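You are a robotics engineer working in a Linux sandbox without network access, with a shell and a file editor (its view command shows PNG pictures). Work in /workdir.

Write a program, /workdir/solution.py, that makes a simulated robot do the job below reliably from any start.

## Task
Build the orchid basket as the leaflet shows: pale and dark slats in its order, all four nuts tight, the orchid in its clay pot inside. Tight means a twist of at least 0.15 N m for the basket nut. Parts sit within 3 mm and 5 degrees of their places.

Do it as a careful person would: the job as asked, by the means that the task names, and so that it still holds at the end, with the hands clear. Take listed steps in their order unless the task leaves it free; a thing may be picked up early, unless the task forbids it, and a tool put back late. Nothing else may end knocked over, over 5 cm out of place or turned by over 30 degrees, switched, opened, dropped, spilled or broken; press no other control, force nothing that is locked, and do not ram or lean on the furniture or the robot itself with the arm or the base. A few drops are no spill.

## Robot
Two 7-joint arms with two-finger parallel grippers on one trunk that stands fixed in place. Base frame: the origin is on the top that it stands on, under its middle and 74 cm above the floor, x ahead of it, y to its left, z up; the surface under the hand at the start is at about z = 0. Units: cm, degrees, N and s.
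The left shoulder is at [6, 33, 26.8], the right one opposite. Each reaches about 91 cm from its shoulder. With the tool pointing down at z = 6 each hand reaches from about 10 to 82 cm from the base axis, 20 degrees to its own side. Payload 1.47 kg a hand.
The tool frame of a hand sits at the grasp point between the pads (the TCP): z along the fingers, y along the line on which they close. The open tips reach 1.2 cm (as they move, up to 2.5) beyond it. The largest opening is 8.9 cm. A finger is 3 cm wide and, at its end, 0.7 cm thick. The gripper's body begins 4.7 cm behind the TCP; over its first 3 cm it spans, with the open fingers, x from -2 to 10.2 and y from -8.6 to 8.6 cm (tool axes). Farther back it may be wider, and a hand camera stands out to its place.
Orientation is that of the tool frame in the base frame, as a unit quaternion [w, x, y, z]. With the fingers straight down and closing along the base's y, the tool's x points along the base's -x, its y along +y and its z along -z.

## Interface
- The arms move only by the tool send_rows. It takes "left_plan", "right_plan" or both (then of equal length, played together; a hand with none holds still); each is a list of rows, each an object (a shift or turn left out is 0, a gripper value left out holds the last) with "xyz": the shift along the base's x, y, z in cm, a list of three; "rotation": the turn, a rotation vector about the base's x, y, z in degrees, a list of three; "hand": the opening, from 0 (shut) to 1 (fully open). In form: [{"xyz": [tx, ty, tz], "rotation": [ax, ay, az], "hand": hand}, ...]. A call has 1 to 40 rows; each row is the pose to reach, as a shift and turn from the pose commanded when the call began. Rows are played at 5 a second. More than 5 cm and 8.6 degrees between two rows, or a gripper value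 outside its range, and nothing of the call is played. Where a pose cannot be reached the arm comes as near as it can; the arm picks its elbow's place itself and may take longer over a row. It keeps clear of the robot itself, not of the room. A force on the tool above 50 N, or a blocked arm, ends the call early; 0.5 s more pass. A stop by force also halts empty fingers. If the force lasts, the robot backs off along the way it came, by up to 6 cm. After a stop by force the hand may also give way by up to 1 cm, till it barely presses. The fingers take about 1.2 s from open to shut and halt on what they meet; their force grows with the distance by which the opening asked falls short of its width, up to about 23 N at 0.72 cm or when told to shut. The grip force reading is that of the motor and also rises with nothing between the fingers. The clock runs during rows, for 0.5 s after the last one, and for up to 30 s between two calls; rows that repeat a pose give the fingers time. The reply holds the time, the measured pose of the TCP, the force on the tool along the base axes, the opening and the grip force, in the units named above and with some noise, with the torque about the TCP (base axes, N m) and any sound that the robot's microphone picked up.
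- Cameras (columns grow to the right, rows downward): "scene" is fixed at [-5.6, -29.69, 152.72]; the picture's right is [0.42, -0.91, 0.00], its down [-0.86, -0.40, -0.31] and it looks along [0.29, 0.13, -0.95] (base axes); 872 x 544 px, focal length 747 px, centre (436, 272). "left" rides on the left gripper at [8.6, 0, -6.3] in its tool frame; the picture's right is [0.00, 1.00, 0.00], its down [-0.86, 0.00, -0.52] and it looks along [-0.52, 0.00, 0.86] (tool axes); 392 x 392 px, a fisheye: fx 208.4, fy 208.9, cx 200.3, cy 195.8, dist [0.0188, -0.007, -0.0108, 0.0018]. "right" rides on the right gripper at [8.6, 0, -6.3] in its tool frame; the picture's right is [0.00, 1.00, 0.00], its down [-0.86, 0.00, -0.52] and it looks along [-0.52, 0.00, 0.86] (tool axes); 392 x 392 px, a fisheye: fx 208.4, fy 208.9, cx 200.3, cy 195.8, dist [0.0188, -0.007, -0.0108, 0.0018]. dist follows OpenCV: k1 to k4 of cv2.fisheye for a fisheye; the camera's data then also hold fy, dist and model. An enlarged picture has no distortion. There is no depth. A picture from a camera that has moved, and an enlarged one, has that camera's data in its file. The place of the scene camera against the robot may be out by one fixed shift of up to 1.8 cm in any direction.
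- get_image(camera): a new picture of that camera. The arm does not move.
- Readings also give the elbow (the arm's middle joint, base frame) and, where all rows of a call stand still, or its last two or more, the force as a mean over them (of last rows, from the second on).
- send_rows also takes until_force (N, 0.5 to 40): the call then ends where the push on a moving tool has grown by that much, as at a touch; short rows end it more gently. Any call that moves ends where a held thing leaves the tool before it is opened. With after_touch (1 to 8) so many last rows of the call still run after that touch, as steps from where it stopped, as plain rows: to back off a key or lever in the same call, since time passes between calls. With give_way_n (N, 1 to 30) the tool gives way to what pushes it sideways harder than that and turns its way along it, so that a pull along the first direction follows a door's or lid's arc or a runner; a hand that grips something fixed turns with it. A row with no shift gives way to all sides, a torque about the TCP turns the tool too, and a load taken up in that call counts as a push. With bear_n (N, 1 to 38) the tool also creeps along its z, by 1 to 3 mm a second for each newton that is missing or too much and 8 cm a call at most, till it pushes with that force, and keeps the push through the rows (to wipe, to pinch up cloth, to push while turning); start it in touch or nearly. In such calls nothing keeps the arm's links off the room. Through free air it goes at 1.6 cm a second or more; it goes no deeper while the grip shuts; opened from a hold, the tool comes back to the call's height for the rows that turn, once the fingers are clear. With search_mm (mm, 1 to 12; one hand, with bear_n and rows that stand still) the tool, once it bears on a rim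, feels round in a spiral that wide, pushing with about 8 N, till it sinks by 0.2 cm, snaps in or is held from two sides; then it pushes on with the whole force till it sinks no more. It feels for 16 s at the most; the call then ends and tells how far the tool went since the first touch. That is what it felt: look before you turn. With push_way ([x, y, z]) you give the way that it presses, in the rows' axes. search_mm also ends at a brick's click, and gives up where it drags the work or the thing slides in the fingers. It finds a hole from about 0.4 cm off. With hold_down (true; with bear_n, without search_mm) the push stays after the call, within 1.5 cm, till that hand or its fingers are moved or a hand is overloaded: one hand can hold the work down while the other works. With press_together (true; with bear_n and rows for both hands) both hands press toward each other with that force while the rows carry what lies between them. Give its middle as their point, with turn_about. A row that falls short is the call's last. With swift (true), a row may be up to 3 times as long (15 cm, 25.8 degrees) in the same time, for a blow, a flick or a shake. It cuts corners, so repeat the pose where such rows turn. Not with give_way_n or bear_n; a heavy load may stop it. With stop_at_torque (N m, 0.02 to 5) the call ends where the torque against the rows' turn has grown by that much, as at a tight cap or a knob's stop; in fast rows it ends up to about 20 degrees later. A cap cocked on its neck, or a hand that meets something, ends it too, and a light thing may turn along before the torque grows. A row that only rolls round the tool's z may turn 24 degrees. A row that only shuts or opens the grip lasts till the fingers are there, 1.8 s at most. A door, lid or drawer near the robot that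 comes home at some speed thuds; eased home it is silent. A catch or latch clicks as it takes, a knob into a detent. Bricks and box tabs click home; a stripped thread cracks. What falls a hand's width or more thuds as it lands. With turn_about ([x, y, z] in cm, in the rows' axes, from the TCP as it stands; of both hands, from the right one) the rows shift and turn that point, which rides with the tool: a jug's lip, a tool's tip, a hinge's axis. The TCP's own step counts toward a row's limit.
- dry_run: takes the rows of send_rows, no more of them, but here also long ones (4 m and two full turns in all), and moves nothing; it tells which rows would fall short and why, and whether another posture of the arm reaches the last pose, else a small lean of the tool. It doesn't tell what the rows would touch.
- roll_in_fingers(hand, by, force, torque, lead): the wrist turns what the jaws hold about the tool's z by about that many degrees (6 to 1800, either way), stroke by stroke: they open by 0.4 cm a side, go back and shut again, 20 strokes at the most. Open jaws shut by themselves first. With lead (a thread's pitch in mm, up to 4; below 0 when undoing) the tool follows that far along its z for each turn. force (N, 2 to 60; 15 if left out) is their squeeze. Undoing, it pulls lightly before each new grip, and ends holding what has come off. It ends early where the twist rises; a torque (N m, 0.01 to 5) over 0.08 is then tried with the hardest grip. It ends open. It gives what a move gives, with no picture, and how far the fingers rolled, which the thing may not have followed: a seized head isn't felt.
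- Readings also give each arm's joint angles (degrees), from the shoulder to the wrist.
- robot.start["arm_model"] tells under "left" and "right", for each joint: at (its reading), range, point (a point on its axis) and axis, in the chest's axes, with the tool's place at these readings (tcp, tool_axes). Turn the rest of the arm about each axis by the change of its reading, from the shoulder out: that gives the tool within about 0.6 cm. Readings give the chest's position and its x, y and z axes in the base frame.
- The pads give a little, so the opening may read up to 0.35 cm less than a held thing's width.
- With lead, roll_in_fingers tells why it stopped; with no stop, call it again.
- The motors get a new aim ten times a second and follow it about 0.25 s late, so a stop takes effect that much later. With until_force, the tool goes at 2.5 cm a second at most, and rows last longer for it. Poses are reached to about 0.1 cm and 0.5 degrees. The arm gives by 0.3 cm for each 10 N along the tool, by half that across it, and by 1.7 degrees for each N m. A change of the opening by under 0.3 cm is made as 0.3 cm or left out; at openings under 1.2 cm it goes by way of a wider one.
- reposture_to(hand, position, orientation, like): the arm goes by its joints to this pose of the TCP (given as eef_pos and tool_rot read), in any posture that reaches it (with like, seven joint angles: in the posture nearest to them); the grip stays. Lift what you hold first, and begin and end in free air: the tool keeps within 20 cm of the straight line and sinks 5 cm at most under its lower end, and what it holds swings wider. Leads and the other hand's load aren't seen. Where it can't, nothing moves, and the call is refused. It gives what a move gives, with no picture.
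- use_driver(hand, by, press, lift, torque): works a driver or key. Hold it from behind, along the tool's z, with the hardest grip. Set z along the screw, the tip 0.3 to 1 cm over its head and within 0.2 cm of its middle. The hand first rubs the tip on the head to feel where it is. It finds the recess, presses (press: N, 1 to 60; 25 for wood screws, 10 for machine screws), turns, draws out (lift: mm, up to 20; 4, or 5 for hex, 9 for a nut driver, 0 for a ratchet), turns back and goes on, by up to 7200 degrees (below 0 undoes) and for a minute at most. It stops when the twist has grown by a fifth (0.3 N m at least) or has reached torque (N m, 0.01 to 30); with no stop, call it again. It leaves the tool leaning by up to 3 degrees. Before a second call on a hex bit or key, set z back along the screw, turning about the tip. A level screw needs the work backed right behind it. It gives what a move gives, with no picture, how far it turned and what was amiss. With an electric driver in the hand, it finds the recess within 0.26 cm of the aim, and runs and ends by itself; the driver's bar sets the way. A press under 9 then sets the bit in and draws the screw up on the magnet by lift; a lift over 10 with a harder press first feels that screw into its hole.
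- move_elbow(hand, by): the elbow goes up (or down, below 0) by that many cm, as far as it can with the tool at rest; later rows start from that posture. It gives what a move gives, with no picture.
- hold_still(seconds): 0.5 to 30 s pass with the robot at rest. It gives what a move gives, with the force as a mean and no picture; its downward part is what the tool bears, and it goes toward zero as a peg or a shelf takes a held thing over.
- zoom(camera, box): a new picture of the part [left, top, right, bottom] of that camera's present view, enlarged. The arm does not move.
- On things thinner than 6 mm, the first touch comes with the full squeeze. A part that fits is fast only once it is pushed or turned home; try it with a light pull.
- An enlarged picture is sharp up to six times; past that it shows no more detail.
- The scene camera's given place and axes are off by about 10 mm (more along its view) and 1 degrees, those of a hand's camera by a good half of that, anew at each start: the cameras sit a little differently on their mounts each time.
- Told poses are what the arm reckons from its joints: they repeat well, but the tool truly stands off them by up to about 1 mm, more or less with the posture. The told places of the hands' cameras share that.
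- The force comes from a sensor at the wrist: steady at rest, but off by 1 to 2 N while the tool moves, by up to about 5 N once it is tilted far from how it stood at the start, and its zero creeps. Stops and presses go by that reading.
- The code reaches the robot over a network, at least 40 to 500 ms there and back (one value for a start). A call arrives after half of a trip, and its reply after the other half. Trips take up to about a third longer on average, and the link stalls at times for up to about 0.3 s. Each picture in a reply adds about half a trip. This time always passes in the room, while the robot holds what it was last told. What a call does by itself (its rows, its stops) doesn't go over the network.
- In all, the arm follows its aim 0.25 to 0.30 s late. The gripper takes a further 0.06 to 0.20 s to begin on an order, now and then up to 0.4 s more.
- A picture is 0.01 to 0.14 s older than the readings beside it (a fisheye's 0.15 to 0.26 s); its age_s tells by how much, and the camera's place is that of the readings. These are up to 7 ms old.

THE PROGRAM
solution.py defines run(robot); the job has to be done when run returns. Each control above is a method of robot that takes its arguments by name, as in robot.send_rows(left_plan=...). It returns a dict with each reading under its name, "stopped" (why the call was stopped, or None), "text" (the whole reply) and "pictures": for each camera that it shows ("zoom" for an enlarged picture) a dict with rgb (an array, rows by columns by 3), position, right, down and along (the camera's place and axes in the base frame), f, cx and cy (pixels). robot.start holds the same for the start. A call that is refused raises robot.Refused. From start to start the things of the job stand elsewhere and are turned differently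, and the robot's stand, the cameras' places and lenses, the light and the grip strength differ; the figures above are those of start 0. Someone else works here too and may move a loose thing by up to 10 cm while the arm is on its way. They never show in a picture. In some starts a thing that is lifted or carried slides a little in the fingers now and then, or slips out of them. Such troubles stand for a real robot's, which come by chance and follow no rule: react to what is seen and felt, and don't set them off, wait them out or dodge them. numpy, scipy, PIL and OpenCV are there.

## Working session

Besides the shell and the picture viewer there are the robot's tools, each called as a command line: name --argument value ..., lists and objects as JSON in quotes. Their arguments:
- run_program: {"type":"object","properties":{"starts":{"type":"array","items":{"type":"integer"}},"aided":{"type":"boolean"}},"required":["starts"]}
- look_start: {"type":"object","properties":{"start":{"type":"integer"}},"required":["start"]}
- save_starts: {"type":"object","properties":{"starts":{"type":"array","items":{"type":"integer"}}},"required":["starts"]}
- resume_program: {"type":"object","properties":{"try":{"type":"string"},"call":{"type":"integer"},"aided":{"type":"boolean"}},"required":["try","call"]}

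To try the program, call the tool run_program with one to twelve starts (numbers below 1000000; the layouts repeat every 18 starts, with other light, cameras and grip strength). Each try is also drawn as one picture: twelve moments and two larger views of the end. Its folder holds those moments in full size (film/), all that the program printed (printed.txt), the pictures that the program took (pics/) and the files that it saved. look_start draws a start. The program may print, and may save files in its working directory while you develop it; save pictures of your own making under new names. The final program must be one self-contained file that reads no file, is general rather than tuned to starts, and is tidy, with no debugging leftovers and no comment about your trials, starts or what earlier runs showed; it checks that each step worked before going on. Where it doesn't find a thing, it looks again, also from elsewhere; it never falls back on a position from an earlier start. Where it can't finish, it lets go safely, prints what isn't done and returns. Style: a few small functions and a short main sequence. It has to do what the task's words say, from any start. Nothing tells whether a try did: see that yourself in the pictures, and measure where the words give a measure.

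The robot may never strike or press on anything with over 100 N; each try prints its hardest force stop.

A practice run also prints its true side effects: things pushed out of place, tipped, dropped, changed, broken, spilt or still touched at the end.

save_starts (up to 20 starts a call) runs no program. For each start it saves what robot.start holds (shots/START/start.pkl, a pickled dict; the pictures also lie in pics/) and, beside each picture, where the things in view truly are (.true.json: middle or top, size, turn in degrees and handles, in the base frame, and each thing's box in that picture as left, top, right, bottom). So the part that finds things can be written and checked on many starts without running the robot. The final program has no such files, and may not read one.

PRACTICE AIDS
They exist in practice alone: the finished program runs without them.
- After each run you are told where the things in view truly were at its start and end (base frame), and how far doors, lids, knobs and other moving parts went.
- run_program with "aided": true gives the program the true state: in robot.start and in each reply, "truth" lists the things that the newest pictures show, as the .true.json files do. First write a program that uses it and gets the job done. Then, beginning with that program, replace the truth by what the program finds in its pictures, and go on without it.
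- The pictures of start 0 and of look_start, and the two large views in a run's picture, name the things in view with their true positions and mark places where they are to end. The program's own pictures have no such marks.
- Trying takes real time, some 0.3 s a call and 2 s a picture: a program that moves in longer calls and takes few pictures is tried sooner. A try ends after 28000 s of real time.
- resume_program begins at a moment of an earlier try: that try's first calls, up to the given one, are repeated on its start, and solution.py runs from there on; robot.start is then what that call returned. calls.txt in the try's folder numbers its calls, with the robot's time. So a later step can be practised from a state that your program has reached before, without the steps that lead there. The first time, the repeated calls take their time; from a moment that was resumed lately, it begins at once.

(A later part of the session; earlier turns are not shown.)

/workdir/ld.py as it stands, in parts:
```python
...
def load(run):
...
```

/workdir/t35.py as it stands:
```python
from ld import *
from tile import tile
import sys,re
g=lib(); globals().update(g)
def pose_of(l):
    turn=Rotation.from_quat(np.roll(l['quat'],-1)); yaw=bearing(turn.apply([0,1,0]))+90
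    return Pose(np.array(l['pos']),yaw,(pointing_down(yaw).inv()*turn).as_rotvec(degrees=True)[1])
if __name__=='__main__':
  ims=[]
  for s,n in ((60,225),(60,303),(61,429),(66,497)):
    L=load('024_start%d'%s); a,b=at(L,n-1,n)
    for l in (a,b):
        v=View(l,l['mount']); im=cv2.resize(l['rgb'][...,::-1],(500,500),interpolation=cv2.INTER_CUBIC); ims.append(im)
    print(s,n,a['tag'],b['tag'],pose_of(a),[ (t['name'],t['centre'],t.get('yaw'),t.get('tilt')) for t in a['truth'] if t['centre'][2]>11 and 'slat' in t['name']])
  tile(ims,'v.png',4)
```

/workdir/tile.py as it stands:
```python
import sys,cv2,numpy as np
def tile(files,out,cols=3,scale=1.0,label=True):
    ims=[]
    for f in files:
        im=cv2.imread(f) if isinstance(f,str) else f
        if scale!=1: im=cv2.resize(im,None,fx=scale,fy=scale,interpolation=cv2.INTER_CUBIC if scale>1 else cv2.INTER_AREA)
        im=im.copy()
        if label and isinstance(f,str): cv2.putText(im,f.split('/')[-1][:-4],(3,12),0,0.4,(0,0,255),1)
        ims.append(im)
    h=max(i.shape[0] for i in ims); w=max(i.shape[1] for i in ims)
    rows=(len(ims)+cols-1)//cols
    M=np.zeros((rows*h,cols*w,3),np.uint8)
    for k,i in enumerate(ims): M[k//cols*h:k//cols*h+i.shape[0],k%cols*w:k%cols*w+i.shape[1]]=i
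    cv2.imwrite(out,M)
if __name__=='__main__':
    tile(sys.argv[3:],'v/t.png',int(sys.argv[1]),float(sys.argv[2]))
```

```bash
cd /workdir; cat src/h_steps.py dev.py
```

```text
# ---------------------------------------------------------------- the steps of the leaflet

def assemble(hands, goals, insert, is_in_place):
    """Fetches a part and inserts it, until a look shows it in its place."""
    for _ in range(6):
        errand = hands.fetch(goals)
        for _ in range(2):
            if errand.held and is_fit_to_use(errand.hold, errand.thing.kind):
                insert(hands, errand)
                errand.arm.move(errand.arm.pose.at(errand.grasp.travel), 3.0)
        if errand.held:
            hands.table.missed.append((errand.arm, hands.pose_for(errand)))
            hands.put_down(errand, errand.thing)
        elif is_in_place(hands, errand):
            return errand
    raise Failed(f"the {goals[0].kind} part does not go into its place")


def study_floor(hands):
    if hands.table.basket is None:
        raise Failed("the basket's floor is not to be seen")
    basket = hands.table.basket
    arm = hands.use(min(hands.arms, key=lambda arm: abs(gap(arm.shoulder, basket.place) - 40)))
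    azimuth = bearing(basket.place - arm.shoulder)
    view = hands.locate_basket(arm, Pose(at_height(basket.place, TRAVEL), azimuth + wrap(basket.yaw - azimuth, 90)))
    hands.table.basket = along_grain(view, hands.table.basket)


def lower_pot(hands, errand):
    arm = errand.arm
    hands.locate_basket(arm, hands.pose_for(errand).at(errand.grasp.travel))
    seat = hands.pose_for(errand)
    above = hands.pose_for(errand, FLOOR_TOP + 1.5)
    if errand.held and arm.swing(seat.at(errand.grasp.travel)) and arm.feel(above) and arm.settle(above):
        arm.feel(seat.at(seat.place[2] - 0.6), step=0.25)
        note("   pot seated", arm.pose.place - seat.place)
        if arm.is_at(seat, 0.3):
            arm.grip(errand.grasp.opening)


def pot_is_seated(hands, errand):
    pots = Plan(hands.locate_basket(errand.arm, hands.pose_for(errand).at(TRAVEL))).pots(FLOOR_TOP)
    note("   pot is at", [(pot.place - hands.table.basket.place, pot.score) for pot in pots])
    return any(gap(pot.place, hands.table.basket.place) < 0.7 for pot in pots)


def thread_slat(hands, errand):
    arm, inward = errand.arm, np.sign(errand.goal.local(np.zeros(2))[1])
    if hands.aim(errand, ROD_OFFSET, 1.9 * inward):
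        arm.move(hands.pose_for(errand, ROD_TOP + 1.7))
        if arm.settle(hands.pose_for(errand, ROD_TOP + 0.7)):
            seat = hands.pose_for(errand).place[2]
            for force in (4.0, 6.0, 8.0):
                arm.feel(arm.pose.at(max(seat - 0.5, LOWEST)), force=force)
                note("   low", arm.pose.place[2], "foot", arm.pose.place[2] - errand.hold.place[2], "seat", seat, arm.read("force"), arm.read("wrist_torque"))
                if arm.pose.place[2] < max(seat, LOWEST) + 0.45:
                    break
            if arm.pose.place[2] < max(seat, LOWEST) + 0.45:
                arm.grip(SLAT_WIDTH + 0.6)


def slat_is_laid(hands, errand):
    errand.arm.swing(hands.pose_for(errand).at(TRAVEL))
    view, goal = errand.arm.look(), hands.table.basket.locate(errand.goal)
    top = grid(goal.place, 4.5, 0.6, 0.3, goal.place[2] + SLAT_HEIGHT, goal.yaw)
    note("   laid", view.sample(top, colour_classes(view.rgb)[goal.kind]).mean())
    return view.sample(top, colour_classes(view.rgb)[goal.kind]).mean() > 0.7


def screw_nut(hands, errand):
    arm = errand.arm
    if hands.aim(errand, 0.0, 0.0) and arm.settle(hands.pose_for(errand, ROD_TOP + 0.3)):
        started = hands.pose_for(errand, ROD_TOP - 0.45).place[2]
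        arm.feel(hands.pose_for(errand, ROD_TOP - 0.9), step=0.2)
        note("   nut foot", arm.pose.place[2] - errand.hold.place[2], arm.read("force"))
        if errand.held and arm.pose.place[2] > started:
            arm.play([{}] * 10, bear_n=8, search_mm=4)
            note("   searched", arm.pose.place[2] - errand.hold.place[2], arm.read("force"))
        if errand.held and arm.pose.place[2] < started and tighten(arm):
            hands.table.capped.append(tuple(errand.goal.place[:2]))


def tighten(arm):
    """Runs a started nut down until it is tight, and lets go of it; one that binds early is taken off again."""
    total, stops = 0.0, []
    while len(stops) < 3 and total < 2 * NUT_RUN and not (stops and total > NUT_RUN):
        rolled, stop = arm.roll(360.0)
        total += rolled
        stops += [stop] if stop else []
        if stop:
            note("   rolled", rolled, total, stop, arm.pose.place, arm.width)
    binds = bool(stops) and "torque asked" in stops[-1]
    if binds and total < NUT_RUN:
        arm.roll(-total - 360.0)
        return False
    if binds:
        note("   again", *arm.roll(90.0))
    arm.grip(GRASPS["nut"].opening)
    if not binds:
        raise Failed("a nut could not be turned tight")
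    return True


def nut_is_tight(hands, errand):
    corner = tuple(errand.goal.place[:2])
    view = hands.locate_basket(errand.arm, hands.pose_for(errand).at(TRAVEL))
    note("   nut seen", fit_rods(view, hands.table.basket, [corner], [corner]).score)
    return corner in hands.table.capped


def lower_orchid(hands, errand):
    arm, over = errand.arm, hands.pose_for(errand).at(errand.grasp.travel)
    hands.locate_basket(arm, over, 11.0 * np.sign(Thing("", over.place, over.yaw).local(arm.shoulder)[1]))
    seat, above = hands.pose_for(errand), hands.pose_for(errand, FLOOR_TOP + POT_HEIGHT + 1.0)
    if errand.held and arm.swing(seat.at(errand.grasp.travel)) and arm.feel(above) and arm.settle(above):
        arm.feel(seat.at(seat.place[2] - 0.2))
        note("   orchid seated", arm.pose.place - seat.place, arm.read("force"), arm.read("wrist_torque"), arm.read("joint angles"))
        if arm.pose.place[2] < seat.place[2] + 2.0:
            arm.grip(errand.grasp.opening)


def orchid_stands(hands, errand):
    goal = hands.table.basket.locate(errand.goal)
    orchid = measure(errand.arm.look(), goal)
    note("   orchid is at", orchid and (orchid.place - goal.place, wrap(orchid.yaw - goal.yaw)))
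    return orchid is not None and gap(orchid.place, goal.place) < 1.0


def turn_orchid(hands, errand):
    """True if the orchid in its pot is turned as it should be; otherwise turns it by its cane."""
    arm, goal = errand.arm, hands.table.basket.locate(errand.goal)
    orchid = measure(arm.look(), goal)
    if orchid is None or abs(wrap(orchid.yaw - goal.yaw)) < 2.5:
        return orchid is not None
    pose = orchid.hand(errand.hold)
    note("   turning the orchid", wrap(orchid.yaw - goal.yaw))
    if arm.settle(pose.drawn_to(pose.place[2] + HOVER)) and arm.land(pose):
        arm.grip(errand.grasp.squeeze)
        arm.move(replace(orchid, yaw=goal.yaw).hand(errand.hold), 0.2, rest=2)
        arm.grip(errand.grasp.opening)
    arm.rise(errand.grasp.travel)
    return False


def seat_pot(hands):
    assemble(hands, Thing("pot", FLOOR_TOP * UP, 0.0, 0.0).turned(), lower_pot, pot_is_seated)


def lay_slats(hands, layer):
    for goal in slat_places(layer):
        note("layer", layer, goal.place)
        assemble(hands, goal.turned(), thread_slat, slat_is_laid)
        hands.table.laid.append(goal)


def nearest_shoulder(hands, corner):
    place = hands.table.basket.point(*corner, 0)
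    return min(((gap(place, arm.shoulder), arm.shoulder) for arm in hands.arms), key=lambda pair: pair[0])


def make_room(hands, corner):
    """Slides the basket, by a top slat, away from a shoulder that leaves no room to turn the nut on this corner."""
    table = hands.table
    room, shoulder = nearest_shoulder(hands, corner)
    away = bearing(table.basket.place - shoulder)
    shift = min(NUT_ROOM + 1.5 - room, 4.5) * heading(away)
    turn = np.clip(wrap(away - table.basket.yaw, 90), -15, 15)

    def slid():
        return replace(table.basket, place=table.basket.place + shift, yaw=table.basket.yaw + turn)

    obstacles = table.obstacles([table.basket])
    ways = [Errand(sum(table.effort(arm, basket.locate(slat).hand(hold), slat.kind, obstacles) for basket in (table.basket, slid())),
                   arm, slat, hold, slat)
            for arm in hands.arms for top in table.laid[-2:] for slat in top.turned() for hold in [Pose(SLAT_GRASP.height * UP, 0.0)]]
    errand = min(ways, key=lambda way: way.cost)
    note("   make room", room, shift, turn, errand.arm.side, errand.cost)
    if errand.cost == np.inf:
        raise Failed("the basket stands too near a shoulder")
    arm = hands.use(errand.arm)
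    hands.locate_basket(arm, hands.pose_for(errand).at(TRAVEL))
    pose = hands.pose_for(errand)
    arm.grip(SLAT_GRASP.opening)
    if arm.swing(pose.at(TRAVEL)) and arm.feel(pose.moved(3 * UP)) and arm.settle(pose.moved(3 * UP)) and arm.land(pose):
        arm.grip(0.0)
        if errand.held and arm.feel(slid().locate(errand.goal).hand(errand.hold), rest=2, step=0.25, force=15.0):
            table.basket = slid()
        arm.grip(SLAT_GRASP.opening)
    arm.rise(TRAVEL)
    hands.locate_basket(arm, hands.pose_for(errand).at(TRAVEL))


def fit_nut(hands, corner):
    """Prefers the turns of the hand in which its camera has room to swing with the strokes."""
    note("layer nut", corner)
    for _ in range(3):
        if nearest_shoulder(hands, corner)[0] < NUT_ROOM:
            make_room(hands, corner)
    basket, grasp = hands.table.basket, GRASPS["nut"]
    obstacles = hands.table.obstacles([basket])
    goals = Thing("nut", at_height(corner, STACK_TOP)).turned()
    for goal in goals:
        poses = [basket.locate(goal).hand(Pose(grasp.height * UP, turn)) for turn in range(-90, 91, 30)]
        goal.score = 8 * ramp(min(clearance(pose, grasp.opening, obstacles) for pose in poses), 2.0, -2.0)
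    assemble(hands, goals, screw_nut, nut_is_tight)


def plant_orchid(hands):
    """The flowers go along the top slats, to the left as in the leaflet."""
    goals = [Thing("orchid", (FLOOR_TOP + POT_BOTTOM) * UP, yaw, 5.0 * (heading(hands.table.basket.yaw + yaw)[1] < 0))
             for yaw in (0.0, 180.0)]
    errand = assemble(hands, goals, lower_orchid, orchid_stands)
    for _ in range(3):
        if turn_orchid(hands, errand):
            return
    raise Failed("the orchid does not stay turned along the top slats")


def run(robot):
    hands = Hands(robot)
    DEV['hands'] = hands
    try:
        hands.survey()
        report(hands)
        for arm in hands.arms:
            hands.calibrate(arm)
        study_floor(hands)
        seat_pot(hands)
        for layer in range(len(LAYERS)):
            lay_slats(hands, layer)
        for corner in sorted(CORNERS, key=lambda corner: nearest_shoulder(hands, corner)[0]):
            fit_nut(hands, corner)
        plant_orchid(hands)
        note("ALL DONE")
    except (Failed, robot.Refused) as trouble:
        note("Not done:", trouble)
    hands.let_go()
    dump(hands)

# ---- dev harness
import pickle, time
np.set_printoptions(precision=2, suppress=True, linewidth=170)
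LOG=[]; TM={}; EL=[]; DEV={}; CALLS=[]
TXT=open('notes.txt','w')
def note(*a):
    a=['%4d #%d'%(DEV.get('t',0),DEV['spy'].n),*[('%.2f'%x if isinstance(x,(float,np.floating)) else x) for x in a]]
    print(*a,file=TXT,flush=True)
    if str(a[1]).startswith(('Not','ALL')): print(*a)
class Spy:
    def __init__(s,robot): s.robot=robot; s.start=robot.start; s.Refused=robot.Refused; s.n=0; s.last=dict(robot.start); DEV['spy']=s
    def __getattr__(s,name):
        def f(**kw):
            import inspect; t0=DEV.get('t',0)
            r=getattr(s.robot,name)(**kw); s.n+=1; s.last.update(r); DEV['t']=s.last['t']; EL.append((s.n,*s.last['left_elbow'],*s.last['left_eef_pos'],*s.last['left_joint angles']))
            TM[name]=TM.get(name,0)+DEV['t']-t0
            CALLS.append(dict(n=s.n,name=name,kw={k:(v if not k.endswith('_plan') else (len(v),v[-1])) for k,v in kw.items()},r={k:v for k,v in r.items() if k not in('pictures','truth','text')}))
            for k,p in r['pictures'].items():
                fr=inspect.stack(0); side=kw['camera']
                if side=='scene': continue
                arm=fr[1].frame.f_locals.get('self'); fr=fr[1:]
                q={a:b for a,b in p.items() if a!='rgb'}
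                LOG.append(dict(q,file='%03d_%s.png'%(s.n,k),n=s.n,tag='/'.join(x.function for x in fr[2:4]),side=side,mount=getattr(arm,'mount',None),pos=s.last[side+'_eef_pos'],quat=s.last[side+'_tool_rot'],width=s.last[side+'_grip_width'],truth=r.get('truth'),dev=dict(DEV.get('info',{}))))
            for line in r['text'].split('\n'):
                if any(w in line for w in ('thud','crack','click','sound','heard','microph')): note('SOUND',line[:150])
            if r['stopped'] and 'as much as was asked' not in r['stopped']: note('STOP',s.n,name,r['stopped'],s.last['left_eef_pos'],s.last['right_eef_pos'])
            if name=='roll_in_fingers' and 'fingers rolled' not in r: note('KEYS',list(r)); r['fingers rolled']=float(r['text'].split('fingers rolled:')[1].split()[0])
            return r
        return f
def save():
    try: scene_zoom(DEV['spy'],DEV['hands'].table.basket.place+UP*10,13)
    except Exception as e: print('no zoom',e)
    pickle.dump(LOG,open('log.pkl','wb')); pickle.dump(EL,open('el.pkl','wb')); pickle.dump(CALLS,open('calls.pkl','wb')); TXT.close()
    h=DEV.get('hands'); print('max elbow y',max(e[2] for e in EL),'side',h and h.table.sides[1],'cpu',round(time.process_time()),{k:round(v) for k,v in TM.items()})
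def show(a,tag=''):
    p=a.pose; note(tag,'#%d'%DEV['spy'].n,a.side,p.place,'yaw %.1f lean %.1f tw %.0f'%(p.yaw,p.lean,a.twist(p)),'el',a.read('elbow'),'F',a.read('force'),'w',a.width)
def true(name,near):
    T=[t for t in DEV['spy'].last['truth']+DEV['spy'].start['truth'] if name in t['name']]
    t=min(T,key=lambda t:gap(t['centre'],near)); return Thing(name,np.array(t['centre']),t['yaw'])
def scene_zoom(robot,P,half):
    v=View(robot.start['pictures']['scene'],np.zeros(6)) if 'scene' in robot.start['pictures'] else View(robot.get_image(camera='scene')['pictures']['scene'],np.zeros(6))
    q=v.pixel(np.array(P,float)); h=half*v.focal[0]/((np.array(P)-v.eye)@v.axes[:,2])
    return robot.zoom(camera='scene',box=np.clip([q[0]-h*1.6,q[1]-h,q[0]+h*1.6,q[1]+h],0,[872,544,872,544]).tolist())
def nearest_yaw(a,c,y,period=180): az=bearing(c-a.shoulder); return az+wrap(y-az,period)
_run=globals().get('run')
def run(robot):
    robot=Spy(robot)
    try: (globals().get('main') or _run)(robot)
    finally: save()
def report(h):
    T=h.table; note('survey',{k:len(T.parts(k)) for k in ('pale','dark','nut','pot','orchid')},'sides',np.array(T.sides),'leaflet',np.min(T.leaflet,0)[:2] if T.leaflet else None,np.max(T.leaflet,0)[:2] if T.leaflet else None,'basket',T.basket and (T.basket.place[:2],float(T.basket.yaw)),[(t.kind,t.place[:2],float(t.yaw)) for t in T.things if t.kind in('pot','orchid','nut')])
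def dump(h):
    T=h.table; f=lambda t:(t.kind,t.place.tolist(),float(t.yaw),float(t.score))
    S=dict(things=[f(t) for t in T.things],basket=f(T.basket),leaflet=[list(map(float,e)) for e in T.leaflet],sides=list(map(float,T.sides)),laid=len(T.laid),capped=[tuple(map(float,c)) for c in T.capped],mounts=[a.mount.tolist() for a in h.arms])
    open('state.txt','w').write(repr(S))
```

```bash
cd /workdir; d=runs/026_start80; awk '/layer nut/{f=1} f' $d/notes.txt | cut -c1-220 | head -90; grep basket $d/notes.txt | head -2
```

```text
1193 #585 layer nut (-6.0, 6.0)
1193 #585    make room 16.63 [1.74 2.88 0.  ] -15.00 right 1.28
1195 #587    basket [ 18.71 -11.99] 88.04 0.57
1195 #588    basket [ 18.67 -11.93] 88.07 0.91
1215 #600    basket [20.21 -9.45] 75.07 0.54
1215 #601    basket [20.27 -9.47] 75.22 0.95
1219 #604    nut nut 0.00 1.00
1232 #607    nut nut 0.01 0.97
1242 #613    pick nut right [ 43.57 -11.36   3.  ] yaw 30.00 tw 0.06 hold 0.00 0.00 cost 21.30 w 2.48 True 
1246 #616    basket [20.27 -9.47] 75.22 0.54
1246 #617    basket [20.3  -9.47] 75.20 0.99
1253 #621    aim [-0.01  0.05  2.97] 0.93 [-0.02  0.07  2.91] 0.00 1.33 0.93 rod [-0.02  0.07] 0.85
1257 #623    nut foot 11.32 [-0.1  0.   0.6]
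1260 #624 STOP 624 send_rows stopped in row 10 (right hand): it sank and bears again, or is held from two sides; the commanded pose is now the measured one [27.98, 35.43, 34.03] [12.8, -13.71, 13.38]
1260 #624    searched 10.47 [-0.3  0.3  0.7]
1444 #631 STOP 631 roll_in_fingers the twist at the wrist rose to the torque asked for [27.98, 35.42, 34.03] [12.07, -13.66, 12.83]
1444 #631    rolled 27.00 2187.00 the twist at the wrist rose to the torque asked for [ 12.07 -13.66  12.83] 3.74
1457 #632 STOP 632 roll_in_fingers the twist at the wrist rose to the torque asked for [27.98, 35.42, 34.03] [12.07, -13.64, 12.78]
1457 #632    again 1.00 the twist at the wrist rose to the torque asked for
1460 #635    basket [19.68 -9.6 ] 73.16 0.55
1460 #636    basket [19.64 -9.57] 73.37 0.93
1460 #636    nut seen 0.65
1460 #636 layer nut (-6.0, -6.0)
1464 #640    nut nut 0.00 1.00
1475 #642    nut nut 0.01 1.00
1486 #649 STOP 649 send_rows stopped in row 1 (right hand): the held thing left the tool; the commanded pose is now the measured one [27.98, 35.43, 34.03] [44.29, -4.69, 4.76]
1488 #650    pick nut right [44.39 -4.68  3.  ] yaw 30.00 tw -6.41 hold 0.00 0.00 cost 21.20 w 0.00 True LOST
1492 #654    nut nut 0.00 1.00
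1504 #657    nut nut 0.02 0.97
1516 #664    pick nut right [44.38 -4.49  3.  ] yaw 60.00 tw 23.40 hold 0.00 0.00 cost 22.25 w 2.41 True 
1520 #667    basket [19.64 -9.77] 73.37 0.58
1520 #668    basket [19.6  -9.58] 73.29 0.93
1527 #672    aim [0.21 0.05 3.2 ] 0.97 [-0.04  0.06  2.94] -0.00 0.40 0.93 rod [-0.02 -0.09] 0.85
1532 #674    nut foot 10.71 [-0.1  0.5  0.5]
1725 #681 STOP 681 roll_in_fingers the twist at the wrist rose to the torque asked for [27.98, 35.42, 34.03] [23.27, -17.36, 13.08]
1725 #681    rolled 90.00 2250.00 the twist at the wrist rose to the torque asked for [ 23.27 -17.36  13.08] 3.77
1738 #682 STOP 682 roll_in_fingers the twist at the wrist rose to the torque asked for [27.98, 35.42, 34.03] [23.25, -17.32, 13.05]
1738 #682    again 1.00 the twist at the wrist rose to the torque asked for
1743 #686    basket [19.68 -9.76] 71.26 0.55
1743 #687    basket [19.58 -9.75] 71.71 0.91
1743 #687    nut seen 0.85
1743 #687 layer nut (6.0, 6.0)
1748 #691    nut nut 0.00 1.00
1758 #693    nut nut 0.01 0.97
1770 #700    pick nut right [ 48.91 -26.6    3.  ] yaw 90.00 tw 81.54 hold 0.00 0.00 cost 23.06 w 2.48 True 
1775 #703    basket [19.78 -9.65] 72.71 0.51
1775 #704    basket [19.57 -9.72] 71.74 0.90
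1782 #708    aim [-0.09  0.02  2.88] 0.93 [0.01 0.05 2.93] -0.00 0.60 0.93 rod [-0.02 -0.06] 1.00
1790 #713    nut foot 10.76 [-0.1  0.7  1.1]
1977 #720 STOP 720 roll_in_fingers the twist at the wrist rose to the torque asked for [27.98, 35.42, 34.03] [15.83, -2.22, 12.69]
1977 #720    rolled 10.00 2170.00 the twist at the wrist rose to the torque asked for [15.83 -2.22 12.69] 3.63
1990 #721 STOP 721 roll_in_fingers the twist at the wrist rose to the torque asked for [27.98, 35.42, 34.03] [15.88, -2.25, 12.69]
1990 #721    again 1.00 the twist at the wrist rose to the torque asked for
1995 #725    basket [19.65 -9.67] 71.76 0.58
1995 #726    basket [19.61 -9.74] 71.76 0.96
1995 #726    nut seen 0.85
1995 #726 layer nut (6.0, -6.0)
1997 #729    nut nut 0.00 1.00
2009 #732    nut nut 0.04 0.87
2021 #739    pick nut right [32.89 -8.87  3.25] yaw -30.00 tw -71.89 hold 0.42 -12.00 cost 31.90 w 2.48 False 
2023 #740    put down nut [ 34.   -15.22   0.  ] 30.00 -12.00
2034 #742    at [-0.04  0.01  0.  ] True
2039 #747    nut nut 0.00 1.00
2048 #749    nut nut 0.01 1.00
2059 #755    pick nut right [ 34.08 -15.16   3.  ] yaw 30.00 tw -2.42 hold 0.00 0.00 cost 20.63 w 2.48 True 
2061 #757    basket [19.61 -9.74] 71.76 0.59
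2061 #758    basket [19.63 -9.76] 71.74 0.94
2067 #762    aim [0.04 0.   3.01] 1.00 [0.02 0.04 2.96] 0.00 0.94 0.96 rod [-0.01 -0.12] 0.90
2072 #765    nut foot 11.39 [-0.4  0.3  0.9]
2090 #766    searched 10.33 [-8.7 -3.2  8.4]
2274 #773 STOP 773 roll_in_fingers the twist at the wrist rose to the torque asked for [27.98, 35.42, 34.03] [27.4, -5.75, 12.65]
2274 #773    rolled 40.00 2200.00 the twist at the wrist rose to the torque asked for [27.4  -5.75 12.65] 3.59
2287 #774 STOP 774 roll_in_fingers the twist at the wrist rose to the torque asked for [27.98, 35.42, 34.03] [27.43, -5.75, 12.65]
2287 #774    again 1.00 the twist at the wrist rose to the torque asked for
2292 #778    basket [19.02 -6.98] 54.68 0.54
2292 #779    basket [19.05 -7.08] 54.43 0.97
2293 #781    basket [19.02 -6.88] 54.68 0.59
2293 #782    basket [19.04 -7.03] 54.40 0.99
2293 #782    nut seen 1.00
2309 #791    cane 0.26 Thing(kind='orchid', place=array([45.39, 18.47,  0.5 ]), yaw=np.float64(97.0), score=np.float32(0.573992))
2321 #797    pick orchid left [45.43 18.17 18.  ] yaw 97.00 tw 117.62 hold -0.30 0.00 cost 22.77 w 1.15 True 
2325 #800    basket [18.84 -6.83] 54.40 0.58
2325 #801    basket [19.02 -7.17] 54.19 0.97
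2337 #806    orchid seated [-0.03 -0.02 -0.04] [-0.2  0.4  0.3] [-0.04 -0.06 -0.02] [ 68.5  -6.5   4.  129.5   0.   57.1 126.8]
2340 #809    cane 0.31 Thing(kind='orchid', place=array([19.12, -7.07,  2.2 ]), yaw=np.float64(55.0), score=np.float32(0.5418152))
2340 #809    orchid is at (array([ 0.1,  0.1, -0. ]), np.float64(0.8063031051378573))
2340 #810    cane 0.26 Thing(kind='orchid', place=array([19.12, -7.07,  2.2 ]), yaw=np.float64(55.0), score=np.float32(0.5543681))
2340 #810 ALL DONE
  86 #29 survey {'pale': 8, 'dark': 6, 'nut': 4, 'pot': 1, 'orchid': 1} sides [-75.44  49.  ] leaflet [ 51.66 -38.97] [56.58  1.68] basket (array([ 18.61, -11.24]), 0.0) [('orchid', array([44.56, 18.75]), 93.0), ('nut', array([43.69, -4.47]), 0.0), ('pot', array([42.94,  7.03]), 0.0), ('nut', array([ 42.57, -11.11]), 0.0), ('nut', array([31.57, -8.36]), 0.0), ('nut', array([ 47.87, -26.38]), 0.0)]
 195 #69    basket [ 18.61 -11.94] -2.00 0.47
```

```bash
cd /workdir; d=runs/026_start84; awk '/layer nut/{f=1} f' $d/notes.txt | cut -c1-220 | head -120; cat t42.py
```

```text
1164 #521 layer nut (-6.0, 6.0)
1169 #525    nut nut 0.00 1.00
1182 #528    nut nut 0.01 1.00
1196 #535    pick nut right [ 42.08 -36.8    3.  ] yaw 0.00 tw 5.99 hold 0.00 0.00 cost 21.05 w 2.47 True 
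1198 #537    basket [ 28.33 -10.76] 89.82 0.53
1198 #538    basket [ 28.34 -10.84] 89.85 0.85
1205 #542    aim [0.15 0.12 3.02] 0.97 [0.01 0.15 2.87] -0.00 0.56 1.00 rod [-0.03  0.06] 0.90
1211 #544    nut foot 10.81 [0.2 0.1 0.6]
1390 #551 STOP 551 roll_in_fingers the twist at the wrist rose to the torque asked for [31.18, 43.48, 34.02] [21.77, -16.64, 13.3]
1390 #551    rolled 37.00 2197.00 the twist at the wrist rose to the torque asked for [ 21.77 -16.64  13.3 ] 3.77
1402 #552 STOP 552 roll_in_fingers the twist at the wrist rose to the torque asked for [31.18, 43.48, 34.02] [21.77, -16.63, 13.29]
1402 #552    again 1.00 the twist at the wrist rose to the torque asked for
1410 #556    basket [ 28.02 -10.88] 87.82 0.53
1410 #557    basket [ 28.03 -10.92] 88.38 0.84
1410 #557    nut seen 0.95
1410 #557 layer nut (-6.0, -6.0)
1417 #561    nut nut 0.00 1.00
1429 #563    nut nut 0.00 1.00
1443 #570    pick nut right [ 51.73 -51.43   3.  ] yaw -30.00 tw -8.07 hold 0.00 0.00 cost 20.87 w 2.45 True 
1447 #573    basket [ 28.03 -11.02] 88.38 0.52
1447 #574    basket [ 28.03 -10.93] 88.38 0.88
1455 #578    aim [0.25 0.08 3.34] 0.87 [0.02 0.12 3.1 ] -0.00 0.61 0.89 rod [-0.04 -0.01] 0.80
1463 #581    nut foot 10.80 [ 0.4 -0.2  0.8]
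1653 #588 STOP 588 roll_in_fingers the twist at the wrist rose to the torque asked for [31.18, 43.49, 34.01] [33.71, -17.11, 13.22]
1653 #588    rolled 20.00 2180.00 the twist at the wrist rose to the torque asked for [ 33.71 -17.11  13.22] 3.77
1665 #589 STOP 589 roll_in_fingers the twist at the wrist rose to the torque asked for [31.18, 43.49, 34.01] [33.67, -17.11, 13.2]
1665 #589    again 1.00 the twist at the wrist rose to the torque asked for
1670 #593    basket [ 28.19 -10.94] 88.36 0.53
1670 #594    basket [ 28.03 -10.96] 87.94 0.89
1670 #594    nut seen 1.00
1670 #594 layer nut (6.0, 6.0)
1680 #600    nut nut 0.00 1.00
1694 #603    nut nut 0.01 1.00
1707 #609    pick nut left [52.27 -4.96  3.  ] yaw -60.00 tw -20.64 hold 0.00 0.00 cost 21.08 w 2.47 True 
1710 #611    basket [ 27.83 -10.96] 86.94 0.50
1710 #612    basket [ 27.86 -10.81] 88.05 0.59
1717 #616    aim [ 0.35 -0.    3.38] 0.97 [0.16 0.02 3.18] -0.00 0.37 0.96 rod [ 0.08 -0.14] 0.85
1722 #618    nut foot 11.22 [0.2 0.4 0.1]
1725 #619 STOP 619 send_rows stopped in row 9 (left hand): it sank and bears again, or is held from two sides; the commanded pose is now the measured one [22.26, -4.83, 13.68] [31.39, -50.24, 34.02]
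1725 #619    searched 10.50 [ 1.1 -0.5  0.8]
1917 #626 STOP 626 roll_in_fingers the twist at the wrist rose to the torque asked for [22.21, -4.47, 12.79] [31.39, -50.24, 34.02]
1917 #626    rolled 20.00 2180.00 the twist at the wrist rose to the torque asked for [22.21 -4.47 12.79] 3.77
1929 #627 STOP 627 roll_in_fingers the twist at the wrist rose to the torque asked for [22.24, -4.42, 12.68] [31.39, -50.24, 34.02]
1929 #627    again 1.00 the twist at the wrist rose to the torque asked for
1934 #631    basket [ 27.85 -10.94] 87.07 0.59
1934 #632    basket [ 27.88 -10.72] 87.00 0.59
1934 #632    nut seen 0.40
1934 #632 layer nut (6.0, -6.0)
1943 #638    nut nut 0.00 1.00
1954 #640    nut nut 0.01 1.00
1966 #646    pick nut right [ 53.83 -13.27   3.  ] yaw 60.00 tw 37.58 hold 0.00 0.00 cost 21.30 w 2.47 True 
1970 #649    basket [ 28.08 -10.82] 87.00 0.59
1970 #650    basket [ 28.1  -10.82] 87.00 0.90
1977 #654    aim [-0.01  0.11  3.03] 0.97 [-0.14  0.14  2.87] 0.00 0.53 1.00 rod [ 0.01 -0.04] 0.90
1983 #656    nut foot 10.87 [0.8 0.4 1.2]
2176 #663 STOP 663 roll_in_fingers the twist at the wrist rose to the torque asked for [31.16, 43.51, 33.98] [34.28, -4.99, 12.95]
2176 #663    rolled 47.00 2207.00 the twist at the wrist rose to the torque asked for [34.28 -4.99 12.95] 3.77
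2189 #664 STOP 664 roll_in_fingers the twist at the wrist rose to the torque asked for [31.16, 43.51, 33.98] [34.28, -4.96, 12.94]
2189 #664    again 1.00 the twist at the wrist rose to the torque asked for
2194 #668    basket [ 28.01 -10.65] 86.97 0.60
2194 #669    basket [ 28.05 -10.77] 87.44 0.96
2194 #669    nut seen 0.95
2194 #670    basket [ 28.05 -10.67] 87.44 0.60
2194 #671    basket [ 28.04 -10.77] 87.40 0.95
2221 #677 STOP 677 roll_in_fingers the twist at the wrist rose to the torque asked for [31.18, 43.51, 33.98] [21.63, -16.44, 12.7]
2221 #677 RECHECK [-6.  6.] 17.00 the twist at the wrist rose to the torque asked for
2225 #680    basket [ 28.04 -10.77] 87.40 0.59
2225 #681    basket [ 28.03 -10.79] 87.44 0.96
2247 #687 RECHECK [-6. -6.] 120.00 None
2259 #694    basket [ 28.13 -10.99] 87.44 0.60
2259 #695    basket [ 27.83 -10.67] 87.40 0.56
2284 #701 STOP 701 roll_in_fingers the twist at the wrist rose to the torque asked for [22.22, -4.54, 13.04] [31.4, -50.24, 34.0]
2284 #701 RECHECK [6. 6.] 1.00 the twist at the wrist rose to the torque asked for
2299 #709    cane 0.30 Thing(kind='orchid', place=array([49.3 , 26.32,  0.5 ]), yaw=np.float64(106.0), score=np.float32(0.3171666))
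2311 #715    pick orchid left [49.38 26.03 18.  ] yaw -74.00 tw -64.89 hold -0.30 0.00 cost 21.17 w 1.13 True 
2315 #718    basket [ 27.63 -10.67] 87.40 0.60
2315 #719    basket [ 27.72 -10.56] 87.36 0.62
2333 #726    orchid seated [ 0.05 -0.02  0.  ] [0.3 0.2 1.3] [-0.02  0.05  0.01] [ 64.7   5.6  -1.1 115.5   0.1  58.9 -28.9]
2337 #729    cane 0.28 Thing(kind='orchid', place=array([ 27.62, -10.81,   2.2 ]), yaw=np.float64(85.0), score=np.float32(0.33957657))
2337 #729    orchid is at (array([-0.1 , -0.25, -0.  ]), np.float64(-2.3630933713935747))
2337 #730    cane 0.32 Thing(kind='orchid', place=array([ 27.67, -10.81,   2.2 ]), yaw=np.float64(86.0), score=np.float32(0.34711525))
2337 #730 ALL DONE
from t35 import *
import pickle,glob
for f in sorted(glob.glob('runs/024_start*/calls.pkl')):
  C=pickle.load(open(f,'rb')); grp=[]; out=[]
  for i,c in enumerate(C):
    if c['name']=='roll_in_fingers':
        r=c['r']; side=c['kw']['hand']; sh=np.array([6,33 if side=='left' else -33,26.8])
        if C[i-1]['name']!='roll_in_fingers':
            p=pose_of(dict(pos=C[i-1]['r'][side+'_eef_pos'],quat=C[i-1]['r'][side+'_tool_rot'])); 
            out.append('\n %s #%d %s r %.1f az %.0f tw %.0f J %s:'%(f[14:16],c['n'],side[0],gap(p.place,sh),bearing(p.place-sh),wrap(p.yaw-bearing(p.place-sh)),np.round(C[i-1]['r'][side+'_joint angles']).astype(int)))
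        out.append(' %d%s'%(r['fingers rolled'],'' if not r['stopped'] else '!' if 'torque asked' in r['stopped'] else '['+r['stopped'][:110]+']'))
  print(''.join(out),end='')
```

```bash
cd /workdir; cat > t45.py <<'E'
import pickle,sys,numpy as np
from t35 import *
def sh(run,a,b):
    C=pickle.load(open(f'runs/{run}/calls.pkl','rb'))
    for c in C:
        if a<=c['n']<=b:
            r=c['r']; side=c['kw'].get('hand') or ('left' if 'left_plan' in c['kw'] else 'right')
            if c['name'] in('get_image','zoom'): continue
            p=pose_of(dict(pos=r[side+'_eef_pos'],quat=r[side+'_tool_rot']))
            print(c['n'],c['name'][:8],side[0],'t %.1f'%r['t'],np.round(p.place,2),'yaw %.1f'%p.yaw,'F',r[side+'_force'],'T',r[side+'_wrist_torque'],'w',r[side+'_grip_width'],r[side+'_grasp_force'],r.get('fingers rolled'),(r['stopped'] or '')[:40])
if __name__=='__main__':
    sh(sys.argv[1],int(sys.argv[2]),int(sys.argv[3]))
E
python3 t45.py 026_start84 578 592; echo; python3 t45.py 026_start84 682 690; echo; python3 t45.py 026_start83 558 570;  python3 t45.py 026_start83 660 667; sed -n 685,690p runs/026_start84/calls.txt | cut -c1-300
```

```text
579 send_row r t 1459.8 [ 33.9  -17.    14.76] yaw 28.1 F [0.6, -0.2, 0.2] T [0.03, 0.08, 0.04] w 2.45 28.6 None 
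580 send_row r t 1461.3 [ 33.78 -17.02  14.84] yaw 28.2 F [0.4, -0.2, 0.3] T [0.03, 0.04, 0.04] w 2.45 28.0 None 
581 send_row r t 1463.7 [ 33.82 -16.98  13.9 ] yaw 28.6 F [0.4, -0.2, 0.8] T [0.03, 0.06, 0.02] w 2.45 27.2 None stopped in row 7 (right hand): the force
582 roll_in_ r t 1484.0 [ 33.72 -17.07  13.77] yaw 208.2 F [0.6, -0.3, 0.5] T [0.05, 0.07, 0.03] w 3.77 0.1 360.0 
583 roll_in_ r t 1513.6 [ 33.72 -17.08  13.7 ] yaw 208.1 F [0.5, -0.1, 0.6] T [0.02, 0.06, 0.03] w 3.77 0.1 360.0 
584 roll_in_ r t 1542.6 [ 33.74 -17.07  13.58] yaw 207.9 F [0.5, 0.1, 0.5] T [-0.02, 0.05, 0.02] w 3.77 0.0 360.0 
585 roll_in_ r t 1571.7 [ 33.7  -17.09  13.44] yaw 207.9 F [0.3, -0.1, 0.6] T [0.02, 0.03, 0.03] w 3.77 0.0 360.0 
586 roll_in_ r t 1600.9 [ 33.75 -17.12  13.31] yaw 207.7 F [0.3, 0.1, 0.5] T [-0.02, 0.03, 0.02] w 3.77 0.1 360.0 
587 roll_in_ r t 1630.2 [ 33.74 -17.1   13.22] yaw 207.7 F [0.5, 0.1, 0.9] T [-0.02, 0.07, 0.04] w 3.77 0.0 360.0 
588 roll_in_ r t 1653.0 [ 33.71 -17.11  13.22] yaw -12.7 F [0.0, 0.1, 0.4] T [-0.02, -0.02, 0.04] w 3.77 0.0 20.0 the twist at the wrist rose to the torqu
589 roll_in_ r t 1665.7 [ 33.67 -17.11  13.2 ] yaw -15.9 F [0.3, 0.0, 0.7] T [0.0, 0.03, 0.03] w 3.77 0.2 1.0 the twist at the wrist rose to the torqu
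590 send_row r t 1667.4 [ 33.6  -17.13  24.99] yaw -15.7 F [0.5, -0.1, 0.6] T [0.01, 0.06, 0.02] w 3.77 0.0 None 
591 repostur r t 1668.9 [ 33.63 -17.13  24.96] yaw -15.7 F [0.6, 0.1, 0.6] T [-0.01, 0.07, 0.03] w 3.77 0.1 None 
592 repostur r t 1670.5 [ 23.98 -13.06  25.02] yaw 28.4 F [0.4, 0.1, 0.8] T [-0.02, 0.04, 0.03] w 3.77 0.0 None 

682 repostur r t 2227.7 [ 33.74 -16.93  25.04] yaw 27.7 F [0.7, 0.1, 0.8] T [-0.02, 0.1, 0.04] w 3.72 0.0 None 
683 send_row r t 2232.4 [ 33.72 -16.91  15.97] yaw 27.1 F [0.8, 0.1, 1.1] T [-0.02, 0.11, 0.03] w 3.72 0.1 None 
684 send_row r t 2233.9 [ 33.72 -16.91  15.98] yaw 27.5 F [1.0, 0.2, 1.0] T [-0.03, 0.15, 0.03] w 3.72 0.0 None 
685 send_row r t 2235.8 [ 33.73 -16.97  13.9 ] yaw 27.7 F [0.8, 0.4, 0.8] T [-0.07, 0.11, 0.03] w 3.72 0.1 None 
686 send_row r t 2237.7 [ 33.72 -16.93  12.99] yaw 27.1 F [0.9, 0.4, 0.9] T [-0.05, 0.11, 0.03] w 3.72 0.1 None 
687 roll_in_ r t 2247.5 [ 33.62 -17.08  12.96] yaw 267.1 F [0.7, 0.3, 1.0] T [-0.04, 0.09, 0.04] w 3.79 0.1 120.0 
688 send_row r t 2249.3 [ 33.54 -17.12  25.08] yaw 267.1 F [0.6, 0.2, 1.2] T [-0.02, 0.08, 0.03] w 3.79 0.1 None 
689 repostur r t 2250.9 [ 33.56 -17.12  25.07] yaw 267.2 F [0.7, 0.3, 0.8] T [-0.05, 0.09, 0.03] w 3.79 0.1 None 
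690 repostur r t 2253.3 [ 37.23 -34.16  29.55] yaw -63.6 F [0.5, -0.2, 0.9] T [0.02, 0.06, 0.03] w 3.79 0.1 None 

558 send_row r t 1269.7 [ 30.87 -11.56  14.63] yaw 42.1 F [1.2, 0.0, -0.2] T [0.01, 0.18, 0.02] w 2.49 27.7 None 
559 send_row r t 1270.9 [ 30.89 -11.67  14.58] yaw 42.1 F [1.1, -0.1, -0.4] T [0.02, 0.15, 0.01] w 2.49 28.0 None 
560 send_row r t 1273.0 [ 30.84 -11.6   13.67] yaw 42.2 F [1.3, 0.1, 0.5] T [0.02, 0.17, 0.02] w 2.49 27.9 None stopped in row 6 (right hand): the force
561 roll_in_ r t 1292.8 [ 30.77 -11.6   13.59] yaw 222.2 F [1.0, 0.0, 0.0] T [0.01, 0.16, 0.01] w 3.81 0.1 360.0 
562 roll_in_ r t 1321.4 [ 30.77 -11.58  13.46] yaw 222.4 F [0.9, 0.3, 0.0] T [-0.04, 0.14, 0.01] w 3.81 0.1 360.0 
563 roll_in_ r t 1350.5 [ 30.8  -11.58  13.4 ] yaw 222.4 F [0.9, 0.0, 0.0] T [0.01, 0.14, -0.01] w 3.75 0.0 360.0 
564 roll_in_ r t 1379.1 [ 30.78 -11.57  13.35] yaw 222.6 F [1.0, 0.3, -0.1] T [-0.04, 0.14, 0.0] w 3.75 0.1 360.0 
565 roll_in_ r t 1408.1 [ 30.78 -11.59  13.16] yaw 222.7 F [1.0, 0.2, -0.2] T [-0.04, 0.14, 0.01] w 3.75 0.0 360.0 
566 roll_in_ r t 1437.2 [ 30.81 -11.57  13.05] yaw 222.9 F [1.1, 0.2, -0.4] T [-0.03, 0.15, 0.01] w 3.75 0.0 360.0 
567 roll_in_ r t 1458.9 [ 30.81 -11.57  13.03] yaw 20.1 F [1.2, -0.2, -0.4] T [0.03, 0.17, 0.01] w 3.75 0.1 10.0 the twist at the wrist rose to the torqu
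568 roll_in_ r t 1471.3 [ 30.81 -11.58  13.01] yaw 17.1 F [1.0, -0.1, -0.6] T [0.03, 0.16, 0.01] w 3.75 0.0 1.0 the twist at the wrist rose to the torqu
569 send_row r t 1472.8 [ 30.76 -11.61  25.01] yaw 17.1 F [1.4, -0.1, -0.7] T [0.0, 0.21, 0.02] w 3.75 0.1 None 
570 repostur r t 1474.0 [ 30.78 -11.59  25.03] yaw 17.1 F [1.0, -0.2, -1.0] T [0.03, 0.14, 0.02] w 3.75 0.1 None 
660 repostur r t 1997.0 [ 31.07 -11.61  24.99] yaw 41.8 F [1.8, -0.2, -0.7] T [0.02, 0.26, 0.02] w 3.72 0.1 None 
661 send_row r t 2001.5 [ 31.05 -11.72  15.85] yaw 42.1 F [1.6, -0.3, -0.7] T [0.03, 0.22, 0.02] w 3.72 0.1 None 
662 send_row r t 2002.8 [ 31.06 -11.72  15.88] yaw 42.1 F [1.5, -0.1, -0.8] T [0.01, 0.22, 0.03] w 3.72 0.1 None 
663 send_row r t 2004.4 [ 31.11 -11.65  13.69] yaw 42.1 F [2.0, -0.4, -0.8] T [0.06, 0.3, 0.02] w 3.72 0.0 None 
664 send_row r t 2006.1 [ 31.07 -11.7   12.84] yaw 42.1 F [1.8, -0.1, -0.9] T [0.0, 0.27, 0.02] w 3.72 0.0 None 
665 roll_in_ r t 2022.4 [ 31.27 -11.4   12.76] yaw -60.8 F [1.6, -0.1, -0.8] T [0.01, 0.22, 0.02] w 3.72 0.0 80.0 the twist at the wrist rose to the torqu
666 send_row r t 2024.2 [ 31.32 -11.61  25.05] yaw -60.9 F [1.6, -0.4, -1.1] T [0.06, 0.24, 0.02] w 3.72 0.3 None 
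667 repostur r t 2025.4 [ 31.32 -11.56  25.04] yaw -60.8 F [1.7, -0.3, -1.2] T [0.03, 0.26, 0.02] w 3.72 0.2 None 
685 2235.8 s send_rows
686 2237.7 s send_rows
687 2247.5 s roll_in_fingers
688 2249.3 s send_rows
689 2250.9 s reposture_to
690 2253.3 s reposture_to
```

```bash
cd /workdir; python3 t45.py 026_start80 762 777
```

```text
763 send_row r t 2070.2 [27.13 -6.11 14.72] yaw 41.9 F [-0.1, 0.8, 0.1] T [-0.13, 0.0, -0.03] w 2.48 25.7 None 
764 send_row r t 2071.5 [27.19 -5.97 14.61] yaw 41.4 F [-0.2, 0.5, 0.3] T [-0.09, -0.02, -0.03] w 2.48 25.6 None 
765 send_row r t 2072.8 [27.23 -5.98 14.35] yaw 41.4 F [-0.4, 0.3, 0.9] T [-0.09, 0.01, -0.03] w 2.48 25.9 None stopped in row 3 (right hand): the force
766 send_row r t 2090.7 [27.25 -5.93 13.29] yaw 37.7 F [-8.7, -3.2, 8.4] T [-0.14, 0.18, -0.05] w 2.41 25.9 None 
767 roll_in_ r t 2109.9 [27.33 -5.81 13.14] yaw 217.8 F [0.0, 0.7, 0.5] T [-0.11, 0.01, -0.04] w 3.74 0.0 360.0 
768 roll_in_ r t 2138.2 [27.35 -5.83 13.06] yaw 217.4 F [-0.3, 0.6, 0.5] T [-0.1, -0.04, -0.03] w 3.59 0.0 360.0 
769 roll_in_ r t 2166.7 [27.36 -5.81 12.91] yaw 217.3 F [-0.1, 0.8, 0.7] T [-0.13, 0.0, -0.03] w 3.59 0.1 360.0 
770 roll_in_ r t 2195.1 [27.39 -5.82 12.81] yaw 217.1 F [0.1, 0.6, 0.6] T [-0.1, 0.03, -0.04] w 3.59 0.0 360.0 
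771 roll_in_ r t 2223.4 [27.34 -5.83 12.65] yaw 217.1 F [0.0, 0.6, 0.6] T [-0.1, 0.03, -0.04] w 3.59 0.0 360.0 
772 roll_in_ r t 2251.5 [27.32 -5.85 12.65] yaw 217.0 F [-0.1, 0.7, 0.6] T [-0.13, -0.01, -0.03] w 3.59 0.0 360.0 
773 roll_in_ r t 2274.7 [27.4  -5.75 12.65] yaw 37.2 F [-0.2, 0.4, 0.4] T [-0.08, -0.01, -0.03] w 3.59 0.1 40.0 the twist at the wrist rose to the torqu
774 roll_in_ r t 2287.3 [27.43 -5.75 12.65] yaw 29.0 F [-0.2, 0.7, 0.6] T [-0.11, -0.01, -0.04] w 3.63 0.0 1.0 the twist at the wrist rose to the torqu
775 send_row r t 2289.2 [27.44 -5.73 25.04] yaw 29.0 F [-0.2, 0.7, 0.5] T [-0.12, -0.03, -0.03] w 3.63 0.0 None 
776 repostur r t 2290.5 [27.43 -5.77 25.02] yaw 29.1 F [-0.1, 0.6, 0.8] T [-0.1, 0.0, -0.04] w 3.63 0.0 None 
777 repostur r t 2292.1 [ 16.22 -12.96  24.98] yaw 41.5 F [0.0, 0.5, 0.6] T [-0.08, 0.0, -0.03] w 3.63 0.1 None 
```

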